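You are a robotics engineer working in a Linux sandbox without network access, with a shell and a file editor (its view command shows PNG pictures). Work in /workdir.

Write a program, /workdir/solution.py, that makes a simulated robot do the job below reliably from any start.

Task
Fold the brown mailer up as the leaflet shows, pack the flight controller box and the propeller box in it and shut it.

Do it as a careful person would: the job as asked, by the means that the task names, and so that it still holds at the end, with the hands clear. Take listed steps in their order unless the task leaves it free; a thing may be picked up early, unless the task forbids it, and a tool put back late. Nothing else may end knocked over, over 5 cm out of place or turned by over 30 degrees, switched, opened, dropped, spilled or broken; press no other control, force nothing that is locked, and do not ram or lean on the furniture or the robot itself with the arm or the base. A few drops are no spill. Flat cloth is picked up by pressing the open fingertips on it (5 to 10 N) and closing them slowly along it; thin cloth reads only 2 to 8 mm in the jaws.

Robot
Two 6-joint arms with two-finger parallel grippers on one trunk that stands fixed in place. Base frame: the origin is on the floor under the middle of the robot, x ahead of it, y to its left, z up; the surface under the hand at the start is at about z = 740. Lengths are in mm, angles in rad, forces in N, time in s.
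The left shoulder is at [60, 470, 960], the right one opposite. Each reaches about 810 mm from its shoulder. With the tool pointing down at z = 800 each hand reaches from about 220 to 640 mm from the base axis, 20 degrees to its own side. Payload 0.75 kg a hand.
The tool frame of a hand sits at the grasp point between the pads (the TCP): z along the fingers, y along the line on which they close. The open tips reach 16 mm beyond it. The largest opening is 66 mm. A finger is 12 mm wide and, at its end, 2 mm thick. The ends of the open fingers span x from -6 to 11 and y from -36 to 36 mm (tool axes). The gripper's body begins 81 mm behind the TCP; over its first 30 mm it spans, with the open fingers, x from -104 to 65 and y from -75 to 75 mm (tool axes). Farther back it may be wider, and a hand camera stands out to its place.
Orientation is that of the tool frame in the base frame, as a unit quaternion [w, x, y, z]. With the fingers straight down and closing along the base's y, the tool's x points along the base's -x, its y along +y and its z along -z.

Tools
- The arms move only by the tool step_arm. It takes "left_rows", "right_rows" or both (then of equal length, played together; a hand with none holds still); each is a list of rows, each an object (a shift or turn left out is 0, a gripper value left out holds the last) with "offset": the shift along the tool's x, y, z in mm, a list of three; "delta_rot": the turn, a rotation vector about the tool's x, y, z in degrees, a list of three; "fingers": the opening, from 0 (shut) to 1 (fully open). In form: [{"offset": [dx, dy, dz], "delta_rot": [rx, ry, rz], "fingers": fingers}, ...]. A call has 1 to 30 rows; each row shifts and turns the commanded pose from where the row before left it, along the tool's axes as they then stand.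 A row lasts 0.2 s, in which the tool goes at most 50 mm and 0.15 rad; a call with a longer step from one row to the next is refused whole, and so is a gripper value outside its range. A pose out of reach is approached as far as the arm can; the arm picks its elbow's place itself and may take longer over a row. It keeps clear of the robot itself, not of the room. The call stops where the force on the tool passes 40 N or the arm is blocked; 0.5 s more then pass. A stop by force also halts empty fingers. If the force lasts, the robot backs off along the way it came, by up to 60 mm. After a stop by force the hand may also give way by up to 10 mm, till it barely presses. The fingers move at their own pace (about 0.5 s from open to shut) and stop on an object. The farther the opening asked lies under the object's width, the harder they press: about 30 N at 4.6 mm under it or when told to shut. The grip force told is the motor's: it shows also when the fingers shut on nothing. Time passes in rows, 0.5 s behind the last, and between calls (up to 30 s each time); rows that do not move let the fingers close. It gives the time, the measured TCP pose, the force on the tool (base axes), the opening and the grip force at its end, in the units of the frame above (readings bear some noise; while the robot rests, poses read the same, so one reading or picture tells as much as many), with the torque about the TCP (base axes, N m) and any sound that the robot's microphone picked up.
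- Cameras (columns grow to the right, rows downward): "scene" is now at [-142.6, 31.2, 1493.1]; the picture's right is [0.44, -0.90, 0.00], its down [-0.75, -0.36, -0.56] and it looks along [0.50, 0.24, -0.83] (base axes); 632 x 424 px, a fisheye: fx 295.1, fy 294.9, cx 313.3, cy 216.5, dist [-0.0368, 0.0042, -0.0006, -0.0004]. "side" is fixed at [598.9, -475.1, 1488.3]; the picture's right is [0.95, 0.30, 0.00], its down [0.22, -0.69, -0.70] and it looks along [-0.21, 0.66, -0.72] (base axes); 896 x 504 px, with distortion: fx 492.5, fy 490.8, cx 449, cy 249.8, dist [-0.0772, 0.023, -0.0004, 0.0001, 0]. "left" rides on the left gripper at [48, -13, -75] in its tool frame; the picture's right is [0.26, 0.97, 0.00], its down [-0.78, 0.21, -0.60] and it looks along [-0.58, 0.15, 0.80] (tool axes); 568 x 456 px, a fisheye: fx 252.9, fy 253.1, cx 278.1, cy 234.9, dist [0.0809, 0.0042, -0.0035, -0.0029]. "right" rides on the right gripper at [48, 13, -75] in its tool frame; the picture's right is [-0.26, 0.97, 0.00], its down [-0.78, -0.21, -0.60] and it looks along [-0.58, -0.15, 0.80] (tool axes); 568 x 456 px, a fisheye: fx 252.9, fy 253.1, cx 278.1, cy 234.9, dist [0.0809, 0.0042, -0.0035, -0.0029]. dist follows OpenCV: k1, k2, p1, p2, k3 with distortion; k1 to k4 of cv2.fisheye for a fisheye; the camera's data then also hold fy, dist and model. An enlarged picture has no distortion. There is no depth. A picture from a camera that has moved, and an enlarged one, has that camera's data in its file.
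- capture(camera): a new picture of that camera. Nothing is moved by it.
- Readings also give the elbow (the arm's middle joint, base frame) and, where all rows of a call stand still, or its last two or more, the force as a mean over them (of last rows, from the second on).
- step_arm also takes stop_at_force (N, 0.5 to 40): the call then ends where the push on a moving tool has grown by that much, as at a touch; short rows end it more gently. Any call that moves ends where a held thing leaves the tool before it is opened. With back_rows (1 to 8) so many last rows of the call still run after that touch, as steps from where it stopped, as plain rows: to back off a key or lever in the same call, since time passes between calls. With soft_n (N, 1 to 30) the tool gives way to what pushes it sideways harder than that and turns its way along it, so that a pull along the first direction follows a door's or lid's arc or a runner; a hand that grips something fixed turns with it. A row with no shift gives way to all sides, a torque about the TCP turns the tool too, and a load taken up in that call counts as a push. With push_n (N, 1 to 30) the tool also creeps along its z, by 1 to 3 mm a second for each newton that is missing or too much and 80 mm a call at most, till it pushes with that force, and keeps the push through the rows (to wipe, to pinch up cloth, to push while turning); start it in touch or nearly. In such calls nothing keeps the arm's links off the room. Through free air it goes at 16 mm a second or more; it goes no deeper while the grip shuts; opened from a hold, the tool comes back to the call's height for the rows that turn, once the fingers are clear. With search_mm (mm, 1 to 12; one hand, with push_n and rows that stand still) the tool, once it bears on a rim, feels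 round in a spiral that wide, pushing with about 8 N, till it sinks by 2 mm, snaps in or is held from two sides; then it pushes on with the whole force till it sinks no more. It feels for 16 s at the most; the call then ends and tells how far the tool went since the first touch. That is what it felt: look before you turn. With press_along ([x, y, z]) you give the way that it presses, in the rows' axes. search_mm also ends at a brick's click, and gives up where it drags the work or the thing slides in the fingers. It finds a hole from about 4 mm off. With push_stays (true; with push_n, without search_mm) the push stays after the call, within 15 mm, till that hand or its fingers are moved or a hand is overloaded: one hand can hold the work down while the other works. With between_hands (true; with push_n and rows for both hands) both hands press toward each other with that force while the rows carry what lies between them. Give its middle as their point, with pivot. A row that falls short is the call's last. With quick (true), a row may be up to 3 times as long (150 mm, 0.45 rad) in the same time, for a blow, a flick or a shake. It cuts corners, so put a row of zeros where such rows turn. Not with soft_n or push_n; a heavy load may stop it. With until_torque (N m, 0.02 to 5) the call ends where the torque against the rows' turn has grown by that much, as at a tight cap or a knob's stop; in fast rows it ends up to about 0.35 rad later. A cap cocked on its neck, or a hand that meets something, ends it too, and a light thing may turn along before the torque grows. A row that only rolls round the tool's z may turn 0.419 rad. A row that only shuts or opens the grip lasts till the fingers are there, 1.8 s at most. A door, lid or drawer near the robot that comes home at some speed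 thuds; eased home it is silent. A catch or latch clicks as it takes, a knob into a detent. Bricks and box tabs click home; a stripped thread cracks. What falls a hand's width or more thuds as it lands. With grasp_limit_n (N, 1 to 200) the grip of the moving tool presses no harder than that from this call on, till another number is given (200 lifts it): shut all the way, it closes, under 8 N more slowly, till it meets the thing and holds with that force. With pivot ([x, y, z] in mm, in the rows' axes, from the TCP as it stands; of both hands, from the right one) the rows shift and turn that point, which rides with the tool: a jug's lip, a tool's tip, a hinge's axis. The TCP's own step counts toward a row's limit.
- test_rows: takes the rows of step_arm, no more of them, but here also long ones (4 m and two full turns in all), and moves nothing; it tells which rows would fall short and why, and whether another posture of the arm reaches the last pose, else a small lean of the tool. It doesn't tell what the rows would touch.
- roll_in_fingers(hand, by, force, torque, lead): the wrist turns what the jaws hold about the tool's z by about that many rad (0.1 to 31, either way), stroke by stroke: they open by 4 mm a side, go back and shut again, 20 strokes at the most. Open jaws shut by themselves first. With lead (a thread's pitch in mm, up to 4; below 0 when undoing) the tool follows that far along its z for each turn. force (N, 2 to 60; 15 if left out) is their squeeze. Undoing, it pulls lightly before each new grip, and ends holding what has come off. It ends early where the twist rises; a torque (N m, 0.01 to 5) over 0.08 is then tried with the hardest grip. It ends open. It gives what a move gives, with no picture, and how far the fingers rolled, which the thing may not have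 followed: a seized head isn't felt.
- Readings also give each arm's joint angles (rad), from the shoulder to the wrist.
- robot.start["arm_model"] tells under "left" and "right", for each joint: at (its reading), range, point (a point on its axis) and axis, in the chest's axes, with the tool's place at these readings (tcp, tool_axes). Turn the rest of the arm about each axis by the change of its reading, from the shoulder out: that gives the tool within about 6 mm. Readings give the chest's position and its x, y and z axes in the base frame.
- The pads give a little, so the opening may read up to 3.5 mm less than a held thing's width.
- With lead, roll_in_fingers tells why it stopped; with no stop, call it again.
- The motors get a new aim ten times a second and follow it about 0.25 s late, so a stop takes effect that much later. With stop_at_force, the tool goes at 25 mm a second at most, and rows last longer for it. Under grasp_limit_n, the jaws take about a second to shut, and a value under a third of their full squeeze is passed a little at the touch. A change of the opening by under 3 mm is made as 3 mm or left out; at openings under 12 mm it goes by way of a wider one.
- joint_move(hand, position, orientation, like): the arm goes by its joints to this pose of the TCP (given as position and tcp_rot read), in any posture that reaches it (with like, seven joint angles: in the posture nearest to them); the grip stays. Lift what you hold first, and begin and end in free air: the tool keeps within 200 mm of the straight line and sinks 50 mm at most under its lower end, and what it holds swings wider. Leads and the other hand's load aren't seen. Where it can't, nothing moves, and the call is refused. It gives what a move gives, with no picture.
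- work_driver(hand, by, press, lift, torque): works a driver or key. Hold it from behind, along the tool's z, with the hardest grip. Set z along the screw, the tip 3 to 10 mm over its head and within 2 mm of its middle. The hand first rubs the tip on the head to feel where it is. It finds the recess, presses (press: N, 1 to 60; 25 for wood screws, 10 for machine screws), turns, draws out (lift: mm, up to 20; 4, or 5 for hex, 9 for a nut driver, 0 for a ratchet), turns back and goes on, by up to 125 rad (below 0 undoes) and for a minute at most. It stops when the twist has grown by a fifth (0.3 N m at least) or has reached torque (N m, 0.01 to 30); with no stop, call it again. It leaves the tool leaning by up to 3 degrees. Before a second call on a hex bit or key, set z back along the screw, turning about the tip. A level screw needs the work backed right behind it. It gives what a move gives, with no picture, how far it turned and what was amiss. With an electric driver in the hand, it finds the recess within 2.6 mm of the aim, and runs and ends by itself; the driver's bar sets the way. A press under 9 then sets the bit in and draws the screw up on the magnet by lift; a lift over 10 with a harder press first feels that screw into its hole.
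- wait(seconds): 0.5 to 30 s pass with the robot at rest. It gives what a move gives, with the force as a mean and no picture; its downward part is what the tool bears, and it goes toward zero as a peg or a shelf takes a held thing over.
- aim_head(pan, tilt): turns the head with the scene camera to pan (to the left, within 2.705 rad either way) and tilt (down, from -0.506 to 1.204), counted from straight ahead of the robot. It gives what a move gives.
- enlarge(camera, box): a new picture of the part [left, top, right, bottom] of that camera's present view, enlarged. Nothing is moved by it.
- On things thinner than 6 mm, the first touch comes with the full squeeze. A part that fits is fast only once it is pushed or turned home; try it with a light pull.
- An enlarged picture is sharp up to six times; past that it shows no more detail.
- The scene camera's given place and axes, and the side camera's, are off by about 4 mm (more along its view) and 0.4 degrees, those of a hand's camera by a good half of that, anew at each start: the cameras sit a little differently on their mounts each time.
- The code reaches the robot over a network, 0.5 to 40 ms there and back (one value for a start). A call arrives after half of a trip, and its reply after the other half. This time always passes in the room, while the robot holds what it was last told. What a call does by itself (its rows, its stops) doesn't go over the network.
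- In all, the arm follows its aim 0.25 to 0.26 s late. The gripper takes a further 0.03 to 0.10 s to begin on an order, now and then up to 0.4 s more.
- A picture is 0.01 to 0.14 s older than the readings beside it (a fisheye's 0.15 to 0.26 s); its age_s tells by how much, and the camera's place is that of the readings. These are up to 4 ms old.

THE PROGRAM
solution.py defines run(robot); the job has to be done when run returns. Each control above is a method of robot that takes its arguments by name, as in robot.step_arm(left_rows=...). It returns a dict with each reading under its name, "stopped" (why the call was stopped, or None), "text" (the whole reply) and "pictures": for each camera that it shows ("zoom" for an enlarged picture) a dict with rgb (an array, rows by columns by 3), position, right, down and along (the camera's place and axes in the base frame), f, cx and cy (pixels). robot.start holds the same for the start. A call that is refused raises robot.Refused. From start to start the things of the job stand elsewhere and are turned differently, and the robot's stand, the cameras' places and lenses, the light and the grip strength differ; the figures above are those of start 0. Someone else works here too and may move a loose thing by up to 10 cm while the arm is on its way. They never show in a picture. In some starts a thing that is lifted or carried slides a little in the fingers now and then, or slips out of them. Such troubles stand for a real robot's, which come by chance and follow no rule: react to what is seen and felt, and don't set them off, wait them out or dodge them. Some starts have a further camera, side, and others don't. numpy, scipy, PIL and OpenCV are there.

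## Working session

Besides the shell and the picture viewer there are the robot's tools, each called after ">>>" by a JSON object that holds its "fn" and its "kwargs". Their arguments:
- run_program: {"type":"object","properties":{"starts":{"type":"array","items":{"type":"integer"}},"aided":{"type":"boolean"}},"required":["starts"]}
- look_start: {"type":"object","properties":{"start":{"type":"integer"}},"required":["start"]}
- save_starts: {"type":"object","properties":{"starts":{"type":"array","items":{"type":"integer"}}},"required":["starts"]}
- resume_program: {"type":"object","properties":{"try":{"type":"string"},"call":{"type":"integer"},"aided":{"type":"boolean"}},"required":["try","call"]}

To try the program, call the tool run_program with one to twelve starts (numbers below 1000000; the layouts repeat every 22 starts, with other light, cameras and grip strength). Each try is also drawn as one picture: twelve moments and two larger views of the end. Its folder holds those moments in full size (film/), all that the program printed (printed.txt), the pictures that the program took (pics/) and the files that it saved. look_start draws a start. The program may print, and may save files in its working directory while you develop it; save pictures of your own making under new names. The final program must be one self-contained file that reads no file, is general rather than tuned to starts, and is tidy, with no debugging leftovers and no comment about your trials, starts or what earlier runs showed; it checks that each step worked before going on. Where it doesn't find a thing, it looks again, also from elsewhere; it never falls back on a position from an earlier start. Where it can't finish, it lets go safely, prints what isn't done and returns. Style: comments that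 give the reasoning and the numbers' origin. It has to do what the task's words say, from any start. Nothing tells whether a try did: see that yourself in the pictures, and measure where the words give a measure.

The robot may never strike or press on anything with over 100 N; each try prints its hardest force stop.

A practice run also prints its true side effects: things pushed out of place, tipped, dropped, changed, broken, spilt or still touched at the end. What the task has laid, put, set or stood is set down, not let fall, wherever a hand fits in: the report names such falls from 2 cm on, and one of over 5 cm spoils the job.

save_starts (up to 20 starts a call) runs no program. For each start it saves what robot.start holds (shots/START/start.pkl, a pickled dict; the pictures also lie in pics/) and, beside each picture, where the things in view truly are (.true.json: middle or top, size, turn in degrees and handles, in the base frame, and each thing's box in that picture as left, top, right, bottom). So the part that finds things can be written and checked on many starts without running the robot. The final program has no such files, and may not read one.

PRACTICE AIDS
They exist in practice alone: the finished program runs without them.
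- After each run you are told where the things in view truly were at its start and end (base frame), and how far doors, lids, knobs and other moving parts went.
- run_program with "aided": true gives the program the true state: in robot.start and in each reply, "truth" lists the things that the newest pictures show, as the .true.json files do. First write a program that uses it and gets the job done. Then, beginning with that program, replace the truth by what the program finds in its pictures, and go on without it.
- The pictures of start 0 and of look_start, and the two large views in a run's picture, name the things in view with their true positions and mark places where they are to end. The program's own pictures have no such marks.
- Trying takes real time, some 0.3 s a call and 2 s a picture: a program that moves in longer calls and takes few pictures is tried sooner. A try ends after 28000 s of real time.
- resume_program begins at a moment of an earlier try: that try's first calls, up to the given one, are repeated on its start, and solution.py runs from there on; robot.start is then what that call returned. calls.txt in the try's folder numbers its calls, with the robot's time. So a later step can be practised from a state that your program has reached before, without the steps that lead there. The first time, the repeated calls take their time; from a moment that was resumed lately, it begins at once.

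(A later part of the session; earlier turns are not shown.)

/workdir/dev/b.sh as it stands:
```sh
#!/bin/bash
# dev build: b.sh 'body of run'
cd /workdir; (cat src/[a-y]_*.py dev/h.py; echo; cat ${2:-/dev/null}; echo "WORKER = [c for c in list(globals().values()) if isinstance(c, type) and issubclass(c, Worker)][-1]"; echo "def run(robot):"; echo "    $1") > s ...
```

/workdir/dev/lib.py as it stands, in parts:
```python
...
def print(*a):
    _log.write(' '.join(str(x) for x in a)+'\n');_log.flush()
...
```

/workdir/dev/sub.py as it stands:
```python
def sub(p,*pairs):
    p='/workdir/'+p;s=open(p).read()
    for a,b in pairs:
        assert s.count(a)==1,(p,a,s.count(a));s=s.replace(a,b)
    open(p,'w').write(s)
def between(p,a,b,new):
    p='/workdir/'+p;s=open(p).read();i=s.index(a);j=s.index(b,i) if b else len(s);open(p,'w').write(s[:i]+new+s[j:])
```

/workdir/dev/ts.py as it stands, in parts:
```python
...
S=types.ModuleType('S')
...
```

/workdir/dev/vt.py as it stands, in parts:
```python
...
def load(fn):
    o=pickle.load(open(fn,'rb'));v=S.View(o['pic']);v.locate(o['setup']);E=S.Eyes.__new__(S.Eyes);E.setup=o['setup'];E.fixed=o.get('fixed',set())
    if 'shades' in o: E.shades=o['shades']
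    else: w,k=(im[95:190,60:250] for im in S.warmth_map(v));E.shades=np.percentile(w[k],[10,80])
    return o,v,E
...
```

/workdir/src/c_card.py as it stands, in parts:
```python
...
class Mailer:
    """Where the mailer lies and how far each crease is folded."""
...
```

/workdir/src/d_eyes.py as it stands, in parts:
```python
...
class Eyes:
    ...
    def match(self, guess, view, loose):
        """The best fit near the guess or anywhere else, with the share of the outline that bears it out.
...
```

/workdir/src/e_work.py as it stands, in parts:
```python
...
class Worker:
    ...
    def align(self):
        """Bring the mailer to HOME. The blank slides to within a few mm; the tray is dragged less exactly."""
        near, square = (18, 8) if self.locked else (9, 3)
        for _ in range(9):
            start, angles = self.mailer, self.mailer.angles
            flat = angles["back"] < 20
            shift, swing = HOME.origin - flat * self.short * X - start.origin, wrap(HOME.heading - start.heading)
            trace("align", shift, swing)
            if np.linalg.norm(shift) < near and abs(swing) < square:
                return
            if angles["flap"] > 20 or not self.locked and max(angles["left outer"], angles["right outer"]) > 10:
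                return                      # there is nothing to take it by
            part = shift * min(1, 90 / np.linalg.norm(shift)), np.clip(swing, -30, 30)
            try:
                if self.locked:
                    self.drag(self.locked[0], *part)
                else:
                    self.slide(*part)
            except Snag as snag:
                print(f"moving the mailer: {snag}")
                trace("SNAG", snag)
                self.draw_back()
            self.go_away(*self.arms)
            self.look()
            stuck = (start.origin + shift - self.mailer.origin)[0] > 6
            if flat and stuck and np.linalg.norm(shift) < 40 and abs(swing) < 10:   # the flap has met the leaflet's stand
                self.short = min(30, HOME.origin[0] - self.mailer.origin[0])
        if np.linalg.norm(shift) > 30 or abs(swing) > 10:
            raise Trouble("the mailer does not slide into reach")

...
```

```bash
cd /workdir/dev; python3 - <<'E'
from sub import *
sub('src/e_work.py',("shift * min(1, 90 / np.linalg.norm(shift))","shift * 90 / max(90, np.linalg.norm(shift))"))
E
cat > /tmp/m.py <<'E'
import sys;sys.path.insert(0,'/workdir/dev')
from vt import *
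import glob
S.trace=lambda *a:0
fx={f'{s} {p}':a for s in('left','right') for p,a in(('outer',90),('top',81),('inner',99),('front ear',90),('back ear',90))}|{'front':89.5,'back':89.5}
for s in(5,7,19,20):
  nb=0
  for fn in sorted(glob.glob(f'/workdir/runs/048_start{s}/obs*.pkl')):
    tag=pickle.load(open(fn,'rb'))['tag']
    if tag=='w50':
        o,v,E=load(fn);E.fixed=set(fx);a=o['est'][3]|fx;w='right wing' if a['right wing']<80 else 'left wing';ex={'lid':a['lid']+8,w:45};A=np.arange(-45.5,125,4);t=time.time()
        M,sh=E.match(S.Mailer(*o['est'][:3],a|ex),v,{c:A[abs(A-ex[c])<22] for c in ex});print(s,tag,round(time.time()-t,1),round(sh,2),'was',round(a['lid']),'lid',round(M.angles['lid']),w,round(M.angles[w]),'true',o['ang'].get('lid'),o['ang'].get(w),M.origin[:2]-o['est'][:2])
    if tag=='behind' and nb==0:
        nb=1;o,v,E=load(fn);ex={"back": 42, "lid": 2, "left wing": 20}
        M,sh=E.match(S.Mailer(*o['est'][:3],o['est'][3]|ex),v,{c:np.arange(-45.5,125,4) for c in ex});print(s,tag,round(sh,2),{c:round(M.angles[c]) for c in ex},'true',{c:o['ang'].get(c) for c in ex},M.origin[:2],o['M']['centre'])
E
python3 /tmp/m.py
```

```text
5 behind 0.74 {'back': 45, 'lid': -3, 'left wing': 26} true {'back': 42.5, 'lid': -0.4, 'left wing': 22.1} [382.9  93.7] [382.0, 93.0, 741.0]
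5 w50 1.3 0.64 was -20 lid -1 right wing 45 true None 42.0 [-1.7 -1.2]
5 w50 1.3 0.6 was 2 lid 10 right wing 54 true None 56.7 [-2.1 -0.8]
5 w50 1.3 0.71 was 0 lid 8 left wing 57 true None 56.8 [-1.3 -0.4]
7 behind 0.77 {'back': 43, 'lid': -2, 'left wing': 25} true {'back': 39.6, 'lid': 0.6, 'left wing': 20.8} [377.7  94.1] [378.0, 87.0, 741.0]
7 w50 1.0 0.56 was -20 lid -5 right wing 48 true None 47.9 [-0.8 -0.2]
7 w50 1.1 0.6 was -20 lid -11 left wing 49 true None 51.0 [-2.5 -0.4]
19 behind 0.78 {'back': 36, 'lid': 1, 'left wing': 27} true {'back': 32.9, 'lid': 0.5, 'left wing': 24.2} [362.6  78.4] [353.0, 75.0, 741.0]
19 w50 1.1 0.62 was -31 lid -9 right wing 37 true None 37.9 [-0.7 -0.8]
19 w50 1.1 0.64 was -30 lid -20 left wing 55 true None 53.8 [-0.6  0.4]
20 behind 0.69 {'back': 43, 'lid': -1, 'left wing': 6} true {'back': 41.7, 'lid': -0.1, 'left wing': 21.2} [380.7  86.3] [380.0, 85.0, 741.0]
20 w50 1.1 0.6 was -19 lid -1 right wing 44 true None 41.4 [-0.5 -0.5]
20 w50 1.0 0.6 was 2 lid 5 right wing 41 true None 37.4 [-1.4 -0.9]
20 w50 1.1 0.62 was 2 lid 6 right wing 60 true None 60.6 [-1.3 -1. ]
20 w50 0.7 0.7 was -2 lid 9 left wing 54 true None 55.1 [-0.7  1. ]
```

```bash
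cd /workdir; dev/b.sh "Dev(robot,3300).do('survey','make_room','raise_walls','fold_ears','roll_sides','pack_both','fold_lid_parts','shut')"
```

```text
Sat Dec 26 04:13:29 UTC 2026
```

>>> {"fn": "run_program", "kwargs": {"starts": [0,1,3,5,7,9,12,13,14,16,19,20], "aided": true}}

```text
start 0: the program ran to its end; ended at 1039 s after 487 calls; force stops 1, the hardest at 40 N; side effects: none; picture: runs/050_start0/film.png
truly, at the start (base frame, mm): brown mailer middle [330.0, 68.0, 741.0], turned -88.0 degrees; flight controller box middle [538.0, -115.0, 749.0], turned 69.0 degrees; brown mailer inside top [334.0, 69.0, 743.0], turned -88.0 degrees; propeller box middle [361.0, 431.0, 749.0], turned -167.0 degrees; brown mailer right front ear middle [248.0, -50.0, 741.0], turned to -0.0 degrees (shut 90.0, open 0.0); brown mailer left inner wall middle [321.0, 262.0, 741.0], turned to 0.0 degrees (shut 90.0, open 0.0); brown mailer right outer wall middle [335.0, -56.0, 741.0], turned to -0.0 degrees (shut 90.0, open 0.0); brown mailer left wall top middle [323.0, 228.0, 741.0], turned to 0.0 degrees (shut 90.0, open 0.0); brown mailer right wall top middle [336.0, -91.0, 741.0], turned to 0.0 degrees (shut 90.0, open 0.0); brown mailer left outer wall middle [324.0, 193.0, 741.0], turned to -0.0 degrees (shut 90.0, open 0.0); brown mailer left back ear middle [411.0, 187.0, 741.0], turned to 0.0 degrees (shut 90.0, open 0.0); brown mailer right inner wall middle [338.0, -126.0, 741.0], turned to 0.0 degrees (shut 90.0, open 0.0); brown mailer front wall middle [242.0, 65.0, 741.0], turned to -0.0 degrees (shut 90.0, open 0.0); brown mailer right back ear middle [421.0, -43.0, 741.0], turned to 0.0 degrees (shut 90.0, open 0.0); brown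 mailer left front ear middle [238.0, 179.0, 741.0], turned to -0.0 degrees (shut 90.0, open 0.0); brown mailer left lid wing middle [500.0, 181.0, 741.0], turned to 0.0 degrees (shut 90.0, open 0.0)
truly, at the end (base frame, mm): brown mailer middle [372.0, 54.0, 741.0], turned -99.0 degrees; flight controller box middle [364.0, 23.0, 752.0], turned -10.0 degrees; brown mailer inside top [376.0, 54.0, 743.0], turned -99.0 degrees; propeller box middle [382.0, 91.0, 752.0], turned 170.0 degrees; small red pack middle [298.0, -295.0, 749.0], turned -87.0 degrees; small white pack middle [298.0, -347.0, 749.0], turned -94.0 degrees; small blue pack middle [378.0, -295.0, 749.0], turned -92.0 degrees; small red pack middle [378.0, -347.0, 749.0], turned -93.0 degrees; small blue pack middle [298.0, -243.0, 749.0], turned -88.0 degrees; small white pack middle [378.0, -243.0, 749.0], turned -86.0 degrees; pack caddy middle [501.0, -295.0, 745.0], turned -90.0 degrees; brown mailer right wall top middle [358.0, -35.0, 805.0], turned to 82.1 degrees (shut 90.0, open 0.0); brown mailer right outer wall middle [358.0, -38.0, 773.0], turned to 89.6 degrees (shut 90.0, open 0.0); brown mailer right inner wall middle [359.0, -31.0, 774.0], turned to 97.2 degrees (shut 90.0, open 0.0); brown mailer right back ear middle [389.0, -39.0, 771.0], turned to 89.5 degrees (shut 90.0, open 0.0); brown mailer right lid wing middle [361.0, -24.0, 779.0], turned to 97.8 degrees (shut 90.0, open 0.0)
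truly, parts that move: brown mailer right front ear turns from 90 (shut) to 0 (open) degrees: -0 at the start, -38.9 to 172 on the way, 89.5 at the end; brown mailer left inner wall turns from 90 (shut) to 0 (open) degrees: 0 at the start, -0.9 to 111.9 on the way, 98 at the end; brown mailer right outer wall turns from 90 (shut) to 0 (open) degrees: -0 at the start, -0.1 to 90.4 on the way, 89.6 at the end; brown mailer left wall top turns from 90 (shut) to 0 (open) degrees: 0 at the start, -0.1 to 98.8 on the way, 81.3 at the end; brown mailer right wall top turns from 90 (shut) to 0 (open) degrees: 0 at the start, 0 to 97.9 on the way, 82.1 at the end; brown mailer left outer wall turns from 90 (shut) to 0 (open) degrees: -0 at the start, -2.5 to 90.5 on the way, 89.6 at the end; brown mailer left back ear turns from 90 (shut) to 0 (open) degrees: 0 at the start, -73.9 to 172 on the way, 89.5 at the end; brown mailer right inner wall turns from 90 (shut) to 0 (open) degrees: 0 at the start, -0.1 to 107 on the way, 97.2 at the end
locking the left side wall: stopped in row 7 (left hand): the force on the tool passed its limit at 40 N (the readings are from after the stop); the commanded pose is now the measured one

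start 1: the program ran to its end; ended at 1142 s after 549 calls; force stops 0; side effects: none; picture: runs/050_start1/film.png
truly, at the start (base frame, mm): brown mailer middle [406.0, 91.0, 741.0], turned -28.0 degrees; flight controller box middle [396.0, -130.0, 749.0], turned 136.0 degrees; brown mailer inside top [407.0, 95.0, 743.0], turned -28.0 degrees; propeller box middle [310.0, 434.0, 749.0], turned 49.0 degrees; brown mailer left lid wing middle [393.0, 295.0, 741.0], turned to 0.0 degrees (shut 90.0, open 0.0); brown mailer left back ear middle [344.0, 221.0, 741.0], turned to 0.0 degrees (shut 90.0, open 0.0); brown mailer lid middle [486.0, 246.0, 741.0], turned to -0.0 degrees (shut 90.0, open 0.0); brown mailer back wall middle [446.0, 169.0, 741.0], turned to -0.0 degrees (shut 90.0, open 0.0); brown mailer tuck flap middle [525.0, 319.0, 741.0], turned to -0.0 degrees (shut 90.0, open 0.0); brown mailer left outer wall middle [295.0, 149.0, 741.0], turned to -0.0 degrees (shut 90.0, open 0.0); brown mailer left wall top middle [264.0, 165.0, 741.0], turned to 0.0 degrees (shut 90.0, open 0.0); brown mailer left inner wall middle [234.0, 181.0, 741.0], turned to 0.0 degrees (shut 90.0, open 0.0); brown mailer right lid wing middle [580.0, 197.0, 741.0], turned to 0.0 degrees (shut 90.0, open 0.0); brown mailer front wall middle [365.0, 13.0, 741.0], turned to 0.0 degrees (shut 90.0, open 0.0); brown mailer left front ear middle [263.0, 68.0, 741.0], turned to -0.0 degrees (shut 90.0, open 0.0); brown mailer right back ear middle [548.0, 115.0, 741.0], turned to 0.0 degrees (shut 90.0, open 0.0)
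truly, at the end (base frame, mm): brown mailer middle [375.0, 91.0, 741.0], turned -93.0 degrees; flight controller box middle [369.0, 61.0, 752.0], turned 178.0 degrees; brown mailer inside top [379.0, 90.0, 743.0], turned -93.0 degrees; propeller box middle [376.0, 129.0, 752.0], turned -4.0 degrees; small blue pack middle [328.0, -295.0, 749.0], turned -92.0 degrees; small red pack middle [328.0, -347.0, 749.0], turned -93.0 degrees; small white pack middle [328.0, -243.0, 749.0], turned -86.0 degrees; small red pack middle [248.0, -295.0, 749.0], turned -87.0 degrees; small white pack middle [248.0, -347.0, 749.0], turned -94.0 degrees; small blue pack middle [248.0, -243.0, 749.0], turned -88.0 degrees; pack caddy middle [451.0, -295.0, 745.0], turned -90.0 degrees; brown mailer left wall top middle [380.0, 181.0, 805.0], turned to 82.7 degrees (shut 90.0, open 0.0); brown mailer right wall top middle [370.0, 1.0, 805.0], turned to 81.8 degrees (shut 90.0, open 0.0); brown mailer left outer wall middle [380.0, 184.0, 773.0], turned to 89.6 degrees (shut 90.0, open 0.0); brown mailer left inner wall middle [380.0, 177.0, 774.0], turned to 96.5 degrees (shut 90.0, open 0.0); brown mailer right outer wall middle [370.0, -3.0, 773.0], turned to 89.6 degrees (shut 90.0, open 0.0)
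truly, parts that move: brown mailer left lid wing turns from 90 (shut) to 0 (open) degrees: 0 at the start, -24.5 to 172 on the way, 96.4 at the end; brown mailer left back ear turns from 90 (shut) to 0 (open) degrees: 0 at the start, -75 to 172 on the way, 89.5 at the end; brown mailer lid turns from 90 (shut) to 0 (open) degrees: -0 at the start, -56.1 to 91.3 on the way, 91.2 at the end; brown mailer back wall turns from 90 (shut) to 0 (open) degrees: -0 at the start, -0.1 to 160 on the way, 91.2 at the end; brown mailer tuck flap turns from 90 (shut) to 0 (open) degrees: -0 at the start, -0 to 134.3 on the way, 88.4 at the end; brown mailer left outer wall turns from 90 (shut) to 0 (open) degrees: -0 at the start, -2.1 to 90.5 on the way, 89.6 at the end; brown mailer left wall top turns from 90 (shut) to 0 (open) degrees: 0 at the start, 0 to 97.9 on the way, 82.7 at the end; brown mailer left inner wall turns from 90 (shut) to 0 (open) degrees: 0 at the start, 0 to 99.9 on the way, 96.5 at the end

start 3: the program ran to its end; ended at 1033 s after 499 calls; force stops 0; side effects: none; picture: runs/050_start3/film.png
truly, at the start (base frame, mm): brown mailer middle [392.0, 135.0, 741.0], turned -87.0 degrees; flight controller box middle [451.0, -175.0, 749.0], turned -166.0 degrees; brown mailer inside top [396.0, 135.0, 743.0], turned -87.0 degrees; propeller box middle [396.0, 494.0, 749.0], turned 2.0 degrees; brown mailer right front ear middle [311.0, 16.0, 741.0], turned to -0.0 degrees (shut 90.0, open 0.0); brown mailer right outer wall middle [398.0, 10.0, 741.0], turned to -0.0 degrees (shut 90.0, open 0.0); brown mailer right wall top middle [399.0, -25.0, 741.0], turned to 0.0 degrees (shut 90.0, open 0.0); brown mailer right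 inner wall middle [401.0, -59.0, 741.0], turned to 0.0 degrees (shut 90.0, open 0.0); brown mailer right back ear middle [484.0, 24.0, 741.0], turned to 0.0 degrees (shut 90.0, open 0.0); brown mailer front wall middle [304.0, 131.0, 741.0], turned to 0.0 degrees (shut 90.0, open 0.0); brown mailer left inner wall middle [384.0, 329.0, 741.0], turned to 0.0 degrees (shut 90.0, open 0.0); brown mailer left wall top middle [385.0, 295.0, 741.0], turned to 0.0 degrees (shut 90.0, open 0.0); brown mailer left outer wall middle [387.0, 260.0, 741.0], turned to -0.0 degrees (shut 90.0, open 0.0); brown mailer back wall middle [480.0, 139.0, 741.0], turned to -0.0 degrees (shut 90.0, open 0.0); brown mailer left front ear middle [300.0, 246.0, 741.0], turned to -0.0 degrees (shut 90.0, open 0.0); brown mailer left back ear middle [474.0, 254.0, 741.0], turned to 0.0 degrees (shut 90.0, open 0.0)
truly, at the end (base frame, mm): brown mailer middle [368.0, 83.0, 741.0], turned -92.0 degrees; flight controller box middle [366.0, 52.0, 752.0], turned 179.0 degrees; brown mailer inside top [372.0, 83.0, 743.0], turned -92.0 degrees; propeller box middle [370.0, 120.0, 752.0], turned 178.0 degrees; small red pack middle [298.0, -295.0, 749.0], turned -87.0 degrees; small white pack middle [298.0, -347.0, 749.0], turned -94.0 degrees; small blue pack middle [378.0, -295.0, 749.0], turned -92.0 degrees; small red pack middle [378.0, -347.0, 749.0], turned -93.0 degrees; small blue pack middle [298.0, -243.0, 749.0], turned -88.0 degrees; small white pack middle [378.0, -243.0, 749.0], turned -86.0 degrees; pack caddy middle [501.0, -295.0, 745.0], turned -90.0 degrees; brown mailer right wall top middle [365.0, -7.0, 805.0], turned to 82.2 degrees (shut 90.0, open 0.0); brown mailer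 left wall top middle [370.0, 173.0, 805.0], turned to 81.6 degrees (shut 90.0, open 0.0); brown mailer right outer wall middle [365.0, -11.0, 773.0], turned to 89.6 degrees (shut 90.0, open 0.0); brown mailer right front ear middle [333.0, -6.0, 772.0], turned to 89.5 degrees (shut 90.0, open 0.0); brown mailer left outer wall middle [370.0, 176.0, 773.0], turned to 89.6 degrees (shut 90.0, open 0.0)
truly, parts that move: brown mailer right front ear turns from 90 (shut) to 0 (open) degrees: -0 at the start, -40.1 to 172 on the way, 89.5 at the end; brown mailer right outer wall turns from 90 (shut) to 0 (open) degrees: -0 at the start, -0.1 to 90.4 on the way, 89.6 at the end; brown mailer right wall top turns from 90 (shut) to 0 (open) degrees: 0 at the start, 0 to 99 on the way, 82.2 at the end; brown mailer right inner wall turns from 90 (shut) to 0 (open) degrees: 0 at the start, 0 to 108 on the way, 97.1 at the end; brown mailer right back ear turns from 90 (shut) to 0 (open) degrees: 0 at the start, -60 to 170.5 on the way, 89.5 at the end; brown mailer front wall turns from 90 (shut) to 0 (open) degrees: 0 at the start, 0 to 149.8 on the way, 89.2 at the end; brown mailer left inner wall turns from 90 (shut) to 0 (open) degrees: 0 at the start, 0 to 107.6 on the way, 97.7 at the end; brown mailer left wall top turns from 90 (shut) to 0 (open) degrees: 0 at the start, -0.2 to 98.1 on the way, 81.6 at the end

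start 5: the program ran to its end; ended at 1112 s after 544 calls; force stops 0; side effects: none; picture: runs/050_start5/film.png
truly, at the start (base frame, mm): brown mailer middle [362.0, 214.0, 741.0], turned -67.0 degrees; flight controller box middle [316.0, -116.0, 749.0], turned 43.0 degrees; brown mailer inside top [365.0, 216.0, 743.0], turned -67.0 degrees; propeller box middle [320.0, 500.0, 749.0], turned -87.0 degrees; brown mailer right front ear middle [327.0, 74.0, 741.0], turned to -0.0 degrees (shut 90.0, open 0.0); brown mailer front wall middle [281.0, 180.0, 741.0], turned to 0.0 degrees (shut 90.0, open 0.0); brown mailer right outer wall middle [411.0, 99.0, 741.0], turned to -0.0 degrees (shut 90.0, open 0.0); brown mailer right wall top middle [424.0, 67.0, 741.0], turned to 0.0 degrees (shut 90.0, open 0.0); brown mailer right inner wall middle [438.0, 35.0, 741.0], turned to 0.0 degrees (shut 90.0, open 0.0); brown mailer left back ear middle [396.0, 354.0, 741.0], turned to 0.0 degrees (shut 90.0, open 0.0); brown mailer left inner wall middle [286.0, 393.0, 741.0], turned to 0.0 degrees (shut 90.0, open 0.0); brown mailer left wall top middle [299.0, 361.0, 741.0], turned to 0.0 degrees (shut 90.0, open 0.0); brown mailer left lid wing middle [481.0, 379.0, 741.0], turned to 0.0 degrees (shut 90.0, open 0.0); brown mailer left outer wall middle [313.0, 329.0, 741.0], turned to -0.0 degrees (shut 90.0, open 0.0); brown mailer right back ear middle [486.0, 142.0, 741.0], turned to 0.0 degrees (shut 90.0, open 0.0); small blue pack middle [298.0, -193.0, 749.0], turned -88.0 degrees
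truly, at the end (base frame, mm): brown mailer middle [373.0, 96.0, 741.0], turned -91.0 degrees; flight controller box middle [560.0, -123.0, 749.0], turned 0.0 degrees; brown mailer inside top [377.0, 96.0, 743.0], turned -91.0 degrees; propeller box middle [400.0, 505.0, 749.0], turned -123.0 degrees; brown mailer right lid wing middle [453.0, -12.0, 853.0], turned to 0.3 degrees (shut 90.0, open 0.0); pack caddy middle [501.0, -245.0, 745.0], turned -90.0 degrees; brown mailer right back ear middle [402.0, 5.0, 771.0], turned to 89.5 degrees (shut 90.0, open 0.0); small white pack middle [378.0, -193.0, 749.0], turned -86.0 degrees; brown mailer right wall top middle [371.0, 6.0, 805.0], turned to 80.3 degrees (shut 90.0, open 0.0); brown mailer right outer wall middle [371.0, 2.0, 773.0], turned to 89.6 degrees (shut 90.0, open 0.0); small blue pack middle [378.0, -245.0, 749.0], turned -92.0 degrees; brown mailer tuck flap middle [496.0, 93.0, 925.0], turned to 0.0 degrees (shut 90.0, open 0.0); brown mailer right inner wall middle [371.0, 9.0, 775.0], turned to 98.9 degrees (shut 90.0, open 0.0); brown mailer lid middle [456.0, 94.0, 853.0], turned to -29.5 degrees (shut 90.0, open 0.0); brown mailer back wall middle [429.0, 94.0, 773.0], turned to 90.4 degrees (shut 90.0, open 0.0); brown mailer right front ear middle [339.0, 6.0, 772.0], turned to 89.5 degrees (shut 90.0, open 0.0)
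truly, parts that move: brown mailer right front ear turns from 90 (shut) to 0 (open) degrees: -0 at the start, -42.4 to 172 on the way, 89.5 at the end; brown mailer front wall turns from 90 (shut) to 0 (open) degrees: 0 at the start, 0 to 150.4 on the way, 89.3 at the end; brown mailer right outer wall turns from 90 (shut) to 0 (open) degrees: -0 at the start, -0.1 to 90.5 on the way, 89.6 at the end; brown mailer right wall top turns from 90 (shut) to 0 (open) degrees: 0 at the start, -0.5 to 98.9 on the way, 80.3 at the end; brown mailer right inner wall turns from 90 (shut) to 0 (open) degrees: 0 at the start, 0 to 110.9 on the way, 98.9 at the end; brown mailer left back ear turns from 90 (shut) to 0 (open) degrees: 0 at the start, -74.3 to 168.7 on the way, 89.5 at the end; brown mailer left inner wall turns from 90 (shut) to 0 (open) degrees: 0 at the start, -0.1 to 110.9 on the way, 98.4 at the end; brown mailer left wall top turns from 90 (shut) to 0 (open) degrees: 0 at the start, 0 to 97.9 on the way, 80.8 at the end
moving the flight controller box: stopped in row 7 (right hand): the held thing left the tool; the commanded pose is now the measured one
moving the flight controller box: the right hand cannot reach [380.  68. 828.]
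moving the flight controller box: the right hand cannot reach [379.  68. 828.]
moving the flight controller box: the right hand cannot reach [379.  68. 828.]
moving the flight controller box: the right hand cannot reach [379.  67. 828.]
moving the flight controller box: the right hand cannot reach [378.  68. 828.]
moving the flight controller box: the right hand cannot reach [382.  67. 828.]
putting the flight controller box back: the right hand cannot reach [376.  69. 828.]
putting the flight controller box back: the right hand cannot reach [376.  69. 828.]
putting the flight controller box back: the right hand cannot reach [376.  69. 828.]

start 7: the program ran to its end; ended at 1085 s after 530 calls; force stops 0; side effects: none; picture: runs/050_start7/film.png
truly, at the start (base frame, mm): brown mailer middle [339.0, 153.0, 741.0], turned -92.0 degrees; flight controller box middle [507.0, -133.0, 749.0], turned 0.0 degrees; brown mailer inside top [343.0, 153.0, 743.0], turned -92.0 degrees; propeller box middle [360.0, 479.0, 749.0], turned 1.0 degrees; brown mailer right wall top middle [333.0, -7.0, 741.0], turned to 0.0 degrees (shut 90.0, open 0.0); brown mailer right inner wall middle [331.0, -41.0, 741.0], turned to 0.0 degrees (shut 90.0, open 0.0); brown mailer right outer wall middle [334.0, 28.0, 741.0], turned to -0.0 degrees (shut 90.0, open 0.0); brown mailer left inner wall middle [347.0, 347.0, 741.0], turned to 0.0 degrees (shut 90.0, open 0.0); brown mailer right back ear middle [421.0, 35.0, 741.0], turned to 0.0 degrees (shut 90.0, open 0.0); brown mailer left wall top middle [346.0, 313.0, 741.0], turned to 0.0 degrees (shut 90.0, open 0.0); brown mailer right front ear middle [248.0, 42.0, 741.0], turned to -0.0 degrees (shut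 90.0, open 0.0); brown mailer left outer wall middle [344.0, 278.0, 741.0], turned to -0.0 degrees (shut 90.0, open 0.0); brown mailer left back ear middle [431.0, 264.0, 741.0], turned to 0.0 degrees (shut 90.0, open 0.0); brown mailer right lid wing middle [510.0, 41.0, 741.0], turned to 0.0 degrees (shut 90.0, open 0.0); brown mailer left front ear middle [257.0, 272.0, 741.0], turned to -0.0 degrees (shut 90.0, open 0.0); brown mailer back wall middle [427.0, 150.0, 741.0], turned to -0.0 degrees (shut 90.0, open 0.0)
truly, at the end (base frame, mm): brown mailer middle [365.0, 89.0, 741.0], turned -93.0 degrees; flight controller box middle [365.0, 61.0, 752.0], turned -3.0 degrees; brown mailer inside top [369.0, 88.0, 743.0], turned -93.0 degrees; propeller box middle [369.0, 125.0, 752.0], turned 176.0 degrees; small white pack middle [298.0, -347.0, 749.0], turned -94.0 degrees; small red pack middle [298.0, -295.0, 749.0], turned -87.0 degrees; small red pack middle [378.0, -347.0, 749.0], turned -93.0 degrees; small blue pack middle [378.0, -295.0, 749.0], turned -92.0 degrees; small blue pack middle [298.0, -243.0, 749.0], turned -88.0 degrees; small white pack middle [378.0, -243.0, 749.0], turned -86.0 degrees; pack caddy middle [501.0, -295.0, 745.0], turned -90.0 degrees; brown mailer left wall top middle [369.0, 179.0, 805.0], turned to 81.4 degrees (shut 90.0, open 0.0); brown mailer left front ear middle [337.0, 180.0, 772.0], turned to 89.5 degrees (shut 90.0, open 0.0); brown mailer left outer wall middle [369.0, 182.0, 773.0], turned to 89.6 degrees (shut 90.0, open 0.0); brown mailer right wall top middle [361.0, -1.0, 805.0], turned to 82.9 degrees (shut 90.0, open 0.0); brown mailer left inner wall middle [369.0, 175.0, 775.0], turned to 97.9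 degrees (shut 90.0, open 0.0)
truly, parts that move: brown mailer right wall top turns from 90 (shut) to 0 (open) degrees: 0 at the start, 0 to 98.9 on the way, 82.9 at the end; brown mailer right inner wall turns from 90 (shut) to 0 (open) degrees: 0 at the start, -0.1 to 103.4 on the way, 96.4 at the end; brown mailer right outer wall turns from 90 (shut) to 0 (open) degrees: -0 at the start, -0.1 to 90.5 on the way, 89.6 at the end; brown mailer left inner wall turns from 90 (shut) to 0 (open) degrees: 0 at the start, 0 to 111.1 on the way, 97.9 at the end; brown mailer right back ear turns from 90 (shut) to 0 (open) degrees: 0 at the start, -73.8 to 172 on the way, 89.5 at the end; brown mailer left wall top turns from 90 (shut) to 0 (open) degrees: 0 at the start, 0 to 97.9 on the way, 81.4 at the end; brown mailer right front ear turns from 90 (shut) to 0 (open) degrees: -0 at the start, -39.9 to 172 on the way, 89.5 at the end; brown mailer left outer wall turns from 90 (shut) to 0 (open) degrees: -0 at the start, -2.8 to 90 on the way, 89.6 at the end
moving the propeller box: the propeller box is not in the fingers

start 9: the program ran to its end; ended at 1123 s after 543 calls; force stops 0; side effects: none; picture: runs/050_start9/film.png
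truly, at the start (base frame, mm): brown mailer middle [384.0, 177.0, 741.0], turned -46.0 degrees; flight controller box middle [392.0, -68.0, 749.0], turned -66.0 degrees; brown mailer inside top [387.0, 180.0, 743.0], turned -46.0 degrees; propeller box middle [307.0, 442.0, 749.0], turned 31.0 degrees; brown mailer right front ear middle [402.0, 34.0, 741.0], turned to -0.0 degrees (shut 90.0, open 0.0); brown mailer front wall middle [322.0, 116.0, 741.0], turned to 0.0 degrees (shut 90.0, open 0.0); brown mailer left back ear middle [366.0, 320.0, 741.0], turned to 0.0 degrees (shut 90.0, open 0.0); brown mailer left wall top middle [273.0, 292.0, 741.0], turned to -0.0 degrees (shut 90.0, open 0.0); brown mailer left inner wall middle [249.0, 316.0, 741.0], turned to 0.0 degrees (shut 90.0, open 0.0); brown mailer left outer wall middle [297.0, 267.0, 741.0], turned to -0.0 degrees (shut 90.0, open 0.0); brown mailer right outer wall middle [472.0, 88.0, 741.0], turned to -0.0 degrees (shut 90.0, open 0.0); brown mailer left lid wing middle [436.0, 375.0, 741.0], turned to 0.0 degrees (shut 90.0, open 0.0); brown mailer left front ear middle [242.0, 199.0, 741.0], turned to -0.0 degrees (shut 90.0, open 0.0); brown mailer right wall top middle [496.0, 63.0, 741.0], turned to 0.0 degrees (shut 90.0, open 0.0); small blue pack middle [298.0, -243.0, 749.0], turned -88.0 degrees; brown mailer right inner wall middle [520.0, 38.0, 741.0], turned to 0.0 degrees (shut 90.0, open 0.0)
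truly, at the end (base frame, mm): brown mailer middle [371.0, 93.0, 741.0], turned -89.0 degrees; flight controller box middle [564.0, -125.0, 749.0], turned 1.0 degrees; brown mailer inside top [375.0, 93.0, 743.0], turned -89.0 degrees; propeller box middle [393.0, 505.0, 749.0], turned -124.0 degrees; small red pack middle [298.0, -295.0, 749.0], turned -87.0 degrees; small white pack middle [298.0, -347.0, 749.0], turned -94.0 degrees; small blue pack middle [378.0, -295.0, 749.0], turned -92.0 degrees; small red pack middle [378.0, -347.0, 749.0], turned -93.0 degrees; small blue pack middle [298.0, -243.0, 749.0], turned -88.0 degrees; small white pack middle [378.0, -243.0, 749.0], turned -86.0 degrees; pack caddy middle [501.0, -295.0, 745.0], turned -90.0 degrees; brown mailer left lid wing middle [452.0, 199.0, 853.0], turned to 2.4 degrees (shut 90.0, open 0.0); brown mailer left wall top middle [370.0, 183.0, 805.0], turned to 80.6 degrees (shut 90.0, open 0.0); brown mailer right lid wing middle [455.0, -11.0, 853.0], turned to 0.2 degrees (shut 90.0, open 0.0); brown mailer left outer wall middle [370.0, 186.0, 773.0], turned to 89.6 degrees (shut 90.0, open 0.0); brown mailer left front ear middle [339.0, 183.0, 772.0], turned to 89.5 degrees (shut 90.0, open 0.0)
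truly, parts that move: brown mailer right front ear turns from 90 (shut) to 0 (open) degrees: -0 at the start, -42.9 to 172 on the way, 89.5 at the end; brown mailer front wall turns from 90 (shut) to 0 (open) degrees: 0 at the start, 0 to 150.5 on the way, 89.4 at the end; brown mailer left back ear turns from 90 (shut) to 0 (open) degrees: 0 at the start, -76.3 to 172 on the way, 89.5 at the end; brown mailer left wall top turns from 90 (shut) to 0 (open) degrees: -0 at the start, -0 to 98.8 on the way, 80.6 at the end; brown mailer left inner wall turns from 90 (shut) to 0 (open) degrees: 0 at the start, -0.2 to 111.4 on the way, 98.7 at the end; brown mailer left outer wall turns from 90 (shut) to 0 (open) degrees: -0 at the start, -2.6 to 90.5 on the way, 89.6 at the end; brown mailer right outer wall turns from 90 (shut) to 0 (open) degrees: -0 at the start, -0.1 to 90.5 on the way, 89.6 at the end; brown mailer left lid wing turns from 90 (shut) to 0 (open) degrees: 0 at the start, -13.6 to 24.5 on the way, 2.4 at the end
moving the flight controller box: stopped in row 8 (right hand): the held thing left the tool; the commanded pose is now the measured one
moving the flight controller box: the right hand cannot reach [376.  67. 749.]
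moving the flight controller box: the right hand cannot reach [376.  67. 749.]
moving the flight controller box: the right hand cannot reach [376.  67. 749.]
moving the flight controller box: the right hand cannot reach [375.  67. 749.]
moving the flight controller box: the right hand cannot reach [376.  67. 749.]

start 12: the program ran to its end; ended at 959 s after 459 calls; force stops 0; side effects: none; picture: runs/050_start12/film.png
truly, at the start (base frame, mm): brown mailer middle [391.0, 174.0, 741.0], turned -132.0 degrees; flight controller box middle [316.0, -163.0, 749.0], turned -32.0 degrees; brown mailer inside top [394.0, 171.0, 743.0], turned -132.0 degrees; propeller box middle [366.0, 424.0, 749.0], turned 163.0 degrees; brown mailer left front ear middle [403.0, 317.0, 741.0], turned to -0.0 degrees (shut 90.0, open 0.0); brown mailer right inner wall middle [261.0, 29.0, 741.0], turned to 0.0 degrees (shut 90.0, open 0.0); brown mailer right wall top middle [284.0, 55.0, 741.0], turned to 0.0 degrees (shut 90.0, open 0.0); brown mailer right back ear middle [378.0, 30.0, 741.0], turned to 0.0 degrees (shut 90.0, open 0.0); brown mailer right outer wall middle [307.0, 81.0, 741.0], turned to -0.0 degrees (shut 90.0, open 0.0); brown mailer front wall middle [325.0, 232.0, 741.0], turned to 0.0 degrees (shut 90.0, open 0.0); brown mailer left outer wall middle [474.0, 267.0, 741.0], turned to -0.0 degrees (shut 90.0, open 0.0); brown mailer left wall top middle [497.0, 293.0, 741.0], turned to 0.0 degrees (shut 90.0, open 0.0); brown mailer right lid wing middle [451.0, -21.0, 741.0], turned to 0.0 degrees (shut 90.0, open 0.0); brown mailer left inner wall middle [520.0, 318.0, 741.0], turned to 0.0 degrees (shut 90.0, open 0.0);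 brown mailer right front ear middle [249.0, 146.0, 741.0], turned to -0.0 degrees (shut 90.0, open 0.0); small blue pack middle [298.0, -243.0, 749.0], turned -88.0 degrees
truly, at the end (base frame, mm): brown mailer middle [360.0, 92.0, 741.0], turned -93.0 degrees; flight controller box middle [568.0, -119.0, 749.0], turned -179.0 degrees; brown mailer inside top [364.0, 92.0, 743.0], turned -93.0 degrees; propeller box middle [390.0, 511.0, 749.0], turned -123.0 degrees; small red pack middle [298.0, -295.0, 749.0], turned -87.0 degrees; small white pack middle [298.0, -347.0, 749.0], turned -94.0 degrees; small blue pack middle [378.0, -295.0, 749.0], turned -92.0 degrees; small red pack middle [378.0, -347.0, 749.0], turned -93.0 degrees; small blue pack middle [298.0, -243.0, 749.0], turned -88.0 degrees; small white pack middle [378.0, -243.0, 749.0], turned -86.0 degrees; pack caddy middle [501.0, -295.0, 745.0], turned -90.0 degrees; brown mailer right wall top middle [352.0, -40.0, 794.0], turned to 34.5 degrees (shut 90.0, open 0.0); brown mailer right lid wing middle [434.0, -18.0, 854.0], turned to 0.3 degrees (shut 90.0, open 0.0); brown mailer right inner wall middle [354.0, -12.0, 810.0], turned to 71.3 degrees (shut 90.0, open 0.0); brown mailer left lid wing middle [446.0, 192.0, 854.0], turned to 2.7 degrees (shut 90.0, open 0.0); brown mailer left wall top middle [365.0, 182.0, 805.0], turned to 81.3 degrees (shut 90.0, open 0.0)
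truly, parts that move: brown mailer left front ear turns from 90 (shut) to 0 (open) degrees: -0 at the start, -36.7 to 172 on the way, 89.5 at the end; brown mailer right inner wall turns from 90 (shut) to 0 (open) degrees: 0 at the start, -0.1 to 125.7 on the way, 71.3 at the end; brown mailer right wall top turns from 90 (shut) to 0 (open) degrees: 0 at the start, -0.4 to 60.9 on the way, 34.5 at the end; brown mailer right back ear turns from 90 (shut) to 0 (open) degrees: 0 at the start, -72.6 to 169.5 on the way, 89.4 at the end; brown mailer right outer wall turns from 90 (shut) to 0 (open) degrees: -0 at the start, -0.1 to 90.5 on the way, 51.6 at the end; brown mailer front wall turns from 90 (shut) to 0 (open) degrees: 0 at the start, 0 to 149.7 on the way, 89.6 at the end; brown mailer left outer wall turns from 90 (shut) to 0 (open) degrees: -0 at the start, -2.7 to 90.5 on the way, 89.6 at the end; brown mailer left wall top turns from 90 (shut) to 0 (open) degrees: 0 at the start, -0.2 to 98.7 on the way, 81.3 at the end
locking the right side wall: the tabs did not click
locking the right side wall: the tabs did not click
locking the right side wall: the tabs did not click
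locking the right side wall: the tabs did not click

start 13: the program ran to its end; ended at 1087 s after 516 calls; force stops 1, the hardest at 40 N; side effects: none; picture: runs/050_start13/film.png
truly, at the start (base frame, mm): brown mailer middle [352.0, 108.0, 741.0], turned -111.0 degrees; flight controller box middle [400.0, -145.0, 749.0], turned 100.0 degrees; brown mailer inside top [355.0, 107.0, 743.0], turned -111.0 degrees; propeller box middle [335.0, 379.0, 749.0], turned -175.0 degrees; brown mailer right outer wall middle [307.0, -9.0, 741.0], turned to -0.0 degrees (shut 90.0, open 0.0); brown mailer left inner wall middle [420.0, 290.0, 741.0], turned to 0.0 degrees (shut 90.0, open 0.0); brown mailer right wall top middle [295.0, -41.0, 741.0], turned to 0.0 degrees (shut 90.0, open 0.0); brown mailer left wall top middle [408.0, 258.0, 741.0], turned to 0.0 degrees (shut 90.0, open 0.0); brown mailer right front ear middle [230.0, 31.0, 741.0], turned to -0.0 degrees (shut 90.0, open 0.0); brown mailer right inner wall middle [283.0, -73.0, 741.0], turned to 0.0 degrees (shut 90.0, open 0.0); brown mailer left outer wall middle [396.0, 225.0, 741.0], turned to -0.0 degrees (shut 90.0, open 0.0); brown mailer right back ear middle [392.0, -30.0, 741.0], turned to 0.0 degrees (shut 90.0, open 0.0); brown mailer left front ear middle [311.0, 246.0, 741.0], turned to -0.0 degrees (shut 90.0, open 0.0); brown mailer front wall middle [270.0, 139.0, 741.0], turned to 0.0 degrees (shut 90.0, open 0.0); brown mailer left back ear middle [473.0, 185.0, 741.0], turned to 0.0 degrees (shut 90.0, open 0.0); brown mailer back wall middle [434.0, 77.0, 741.0], turned to -0.0 degrees (shut 90.0, open 0.0)
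truly, at the end (base frame, mm): brown mailer middle [355.0, 83.0, 741.0], turned -93.0 degrees; flight controller box middle [354.0, 56.0, 752.0], turned 176.0 degrees; brown mailer inside top [359.0, 82.0, 743.0], turned -93.0 degrees; propeller box middle [358.0, 120.0, 752.0], turned -4.0 degrees; small white pack middle [298.0, -347.0, 749.0], turned -94.0 degrees; small red pack middle [298.0, -295.0, 749.0], turned -87.0 degrees; small red pack middle [378.0, -347.0, 749.0], turned -93.0 degrees; small blue pack middle [378.0, -295.0, 749.0], turned -92.0 degrees; small blue pack middle [298.0, -243.0, 749.0], turned -88.0 degrees; small white pack middle [378.0, -243.0, 749.0], turned -86.0 degrees; pack caddy middle [501.0, -295.0, 745.0], turned -90.0 degrees; brown mailer left wall top middle [360.0, 173.0, 805.0], turned to 80.9 degrees (shut 90.0, open 0.0); brown mailer right wall top middle [350.0, -8.0, 805.0], turned to 80.6 degrees (shut 90.0, open 0.0); brown mailer left front ear middle [328.0, 174.0, 772.0], turned to 89.5 degrees (shut 90.0, open 0.0); brown mailer left outer wall middle [360.0, 176.0, 773.0], turned to 89.6 degrees (shut 90.0, open 0.0); brown mailer right outer wall middle [350.0, -11.0, 773.0], turned to 89.6 degrees (shut 90.0, open 0.0)
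truly, parts that move: brown mailer right outer wall turns from 90 (shut) to 0 (open) degrees: -0 at the start, -0.1 to 90.5 on the way, 89.6 at the end; brown mailer left inner wall turns from 90 (shut) to 0 (open) degrees: 0 at the start, -0.1 to 112.6 on the way, 98.3 at the end; brown mailer right wall top turns from 90 (shut) to 0 (open) degrees: 0 at the start, 0 to 98.8 on the way, 80.6 at the end; brown mailer left wall top turns from 90 (shut) to 0 (open) degrees: 0 at the start, 0 to 97.9 on the way, 80.9 at the end; brown mailer right front ear turns from 90 (shut) to 0 (open) degrees: -0 at the start, -41.2 to 172 on the way, 89.5 at the end; brown mailer right inner wall turns from 90 (shut) to 0 (open) degrees: 0 at the start, -0.1 to 110.2 on the way, 98.7 at the end; brown mailer left outer wall turns from 90 (shut) to 0 (open) degrees: -0 at the start, -3.1 to 90.4 on the way, 89.6 at the end; brown mailer right back ear turns from 90 (shut) to 0 (open) degrees: 0 at the start, -70.8 to 172 on the way, 89.5 at the end
raising the front wall: stopped in row 6 (left hand): the force on the tool passed its limit at 40 N (the readings are from after the stop); the commanded pose is now the measured one

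start 14: the program ran to its end; ended at 1184 s after 552 calls; force stops 0; side effects: none; picture: runs/050_start14/film.png
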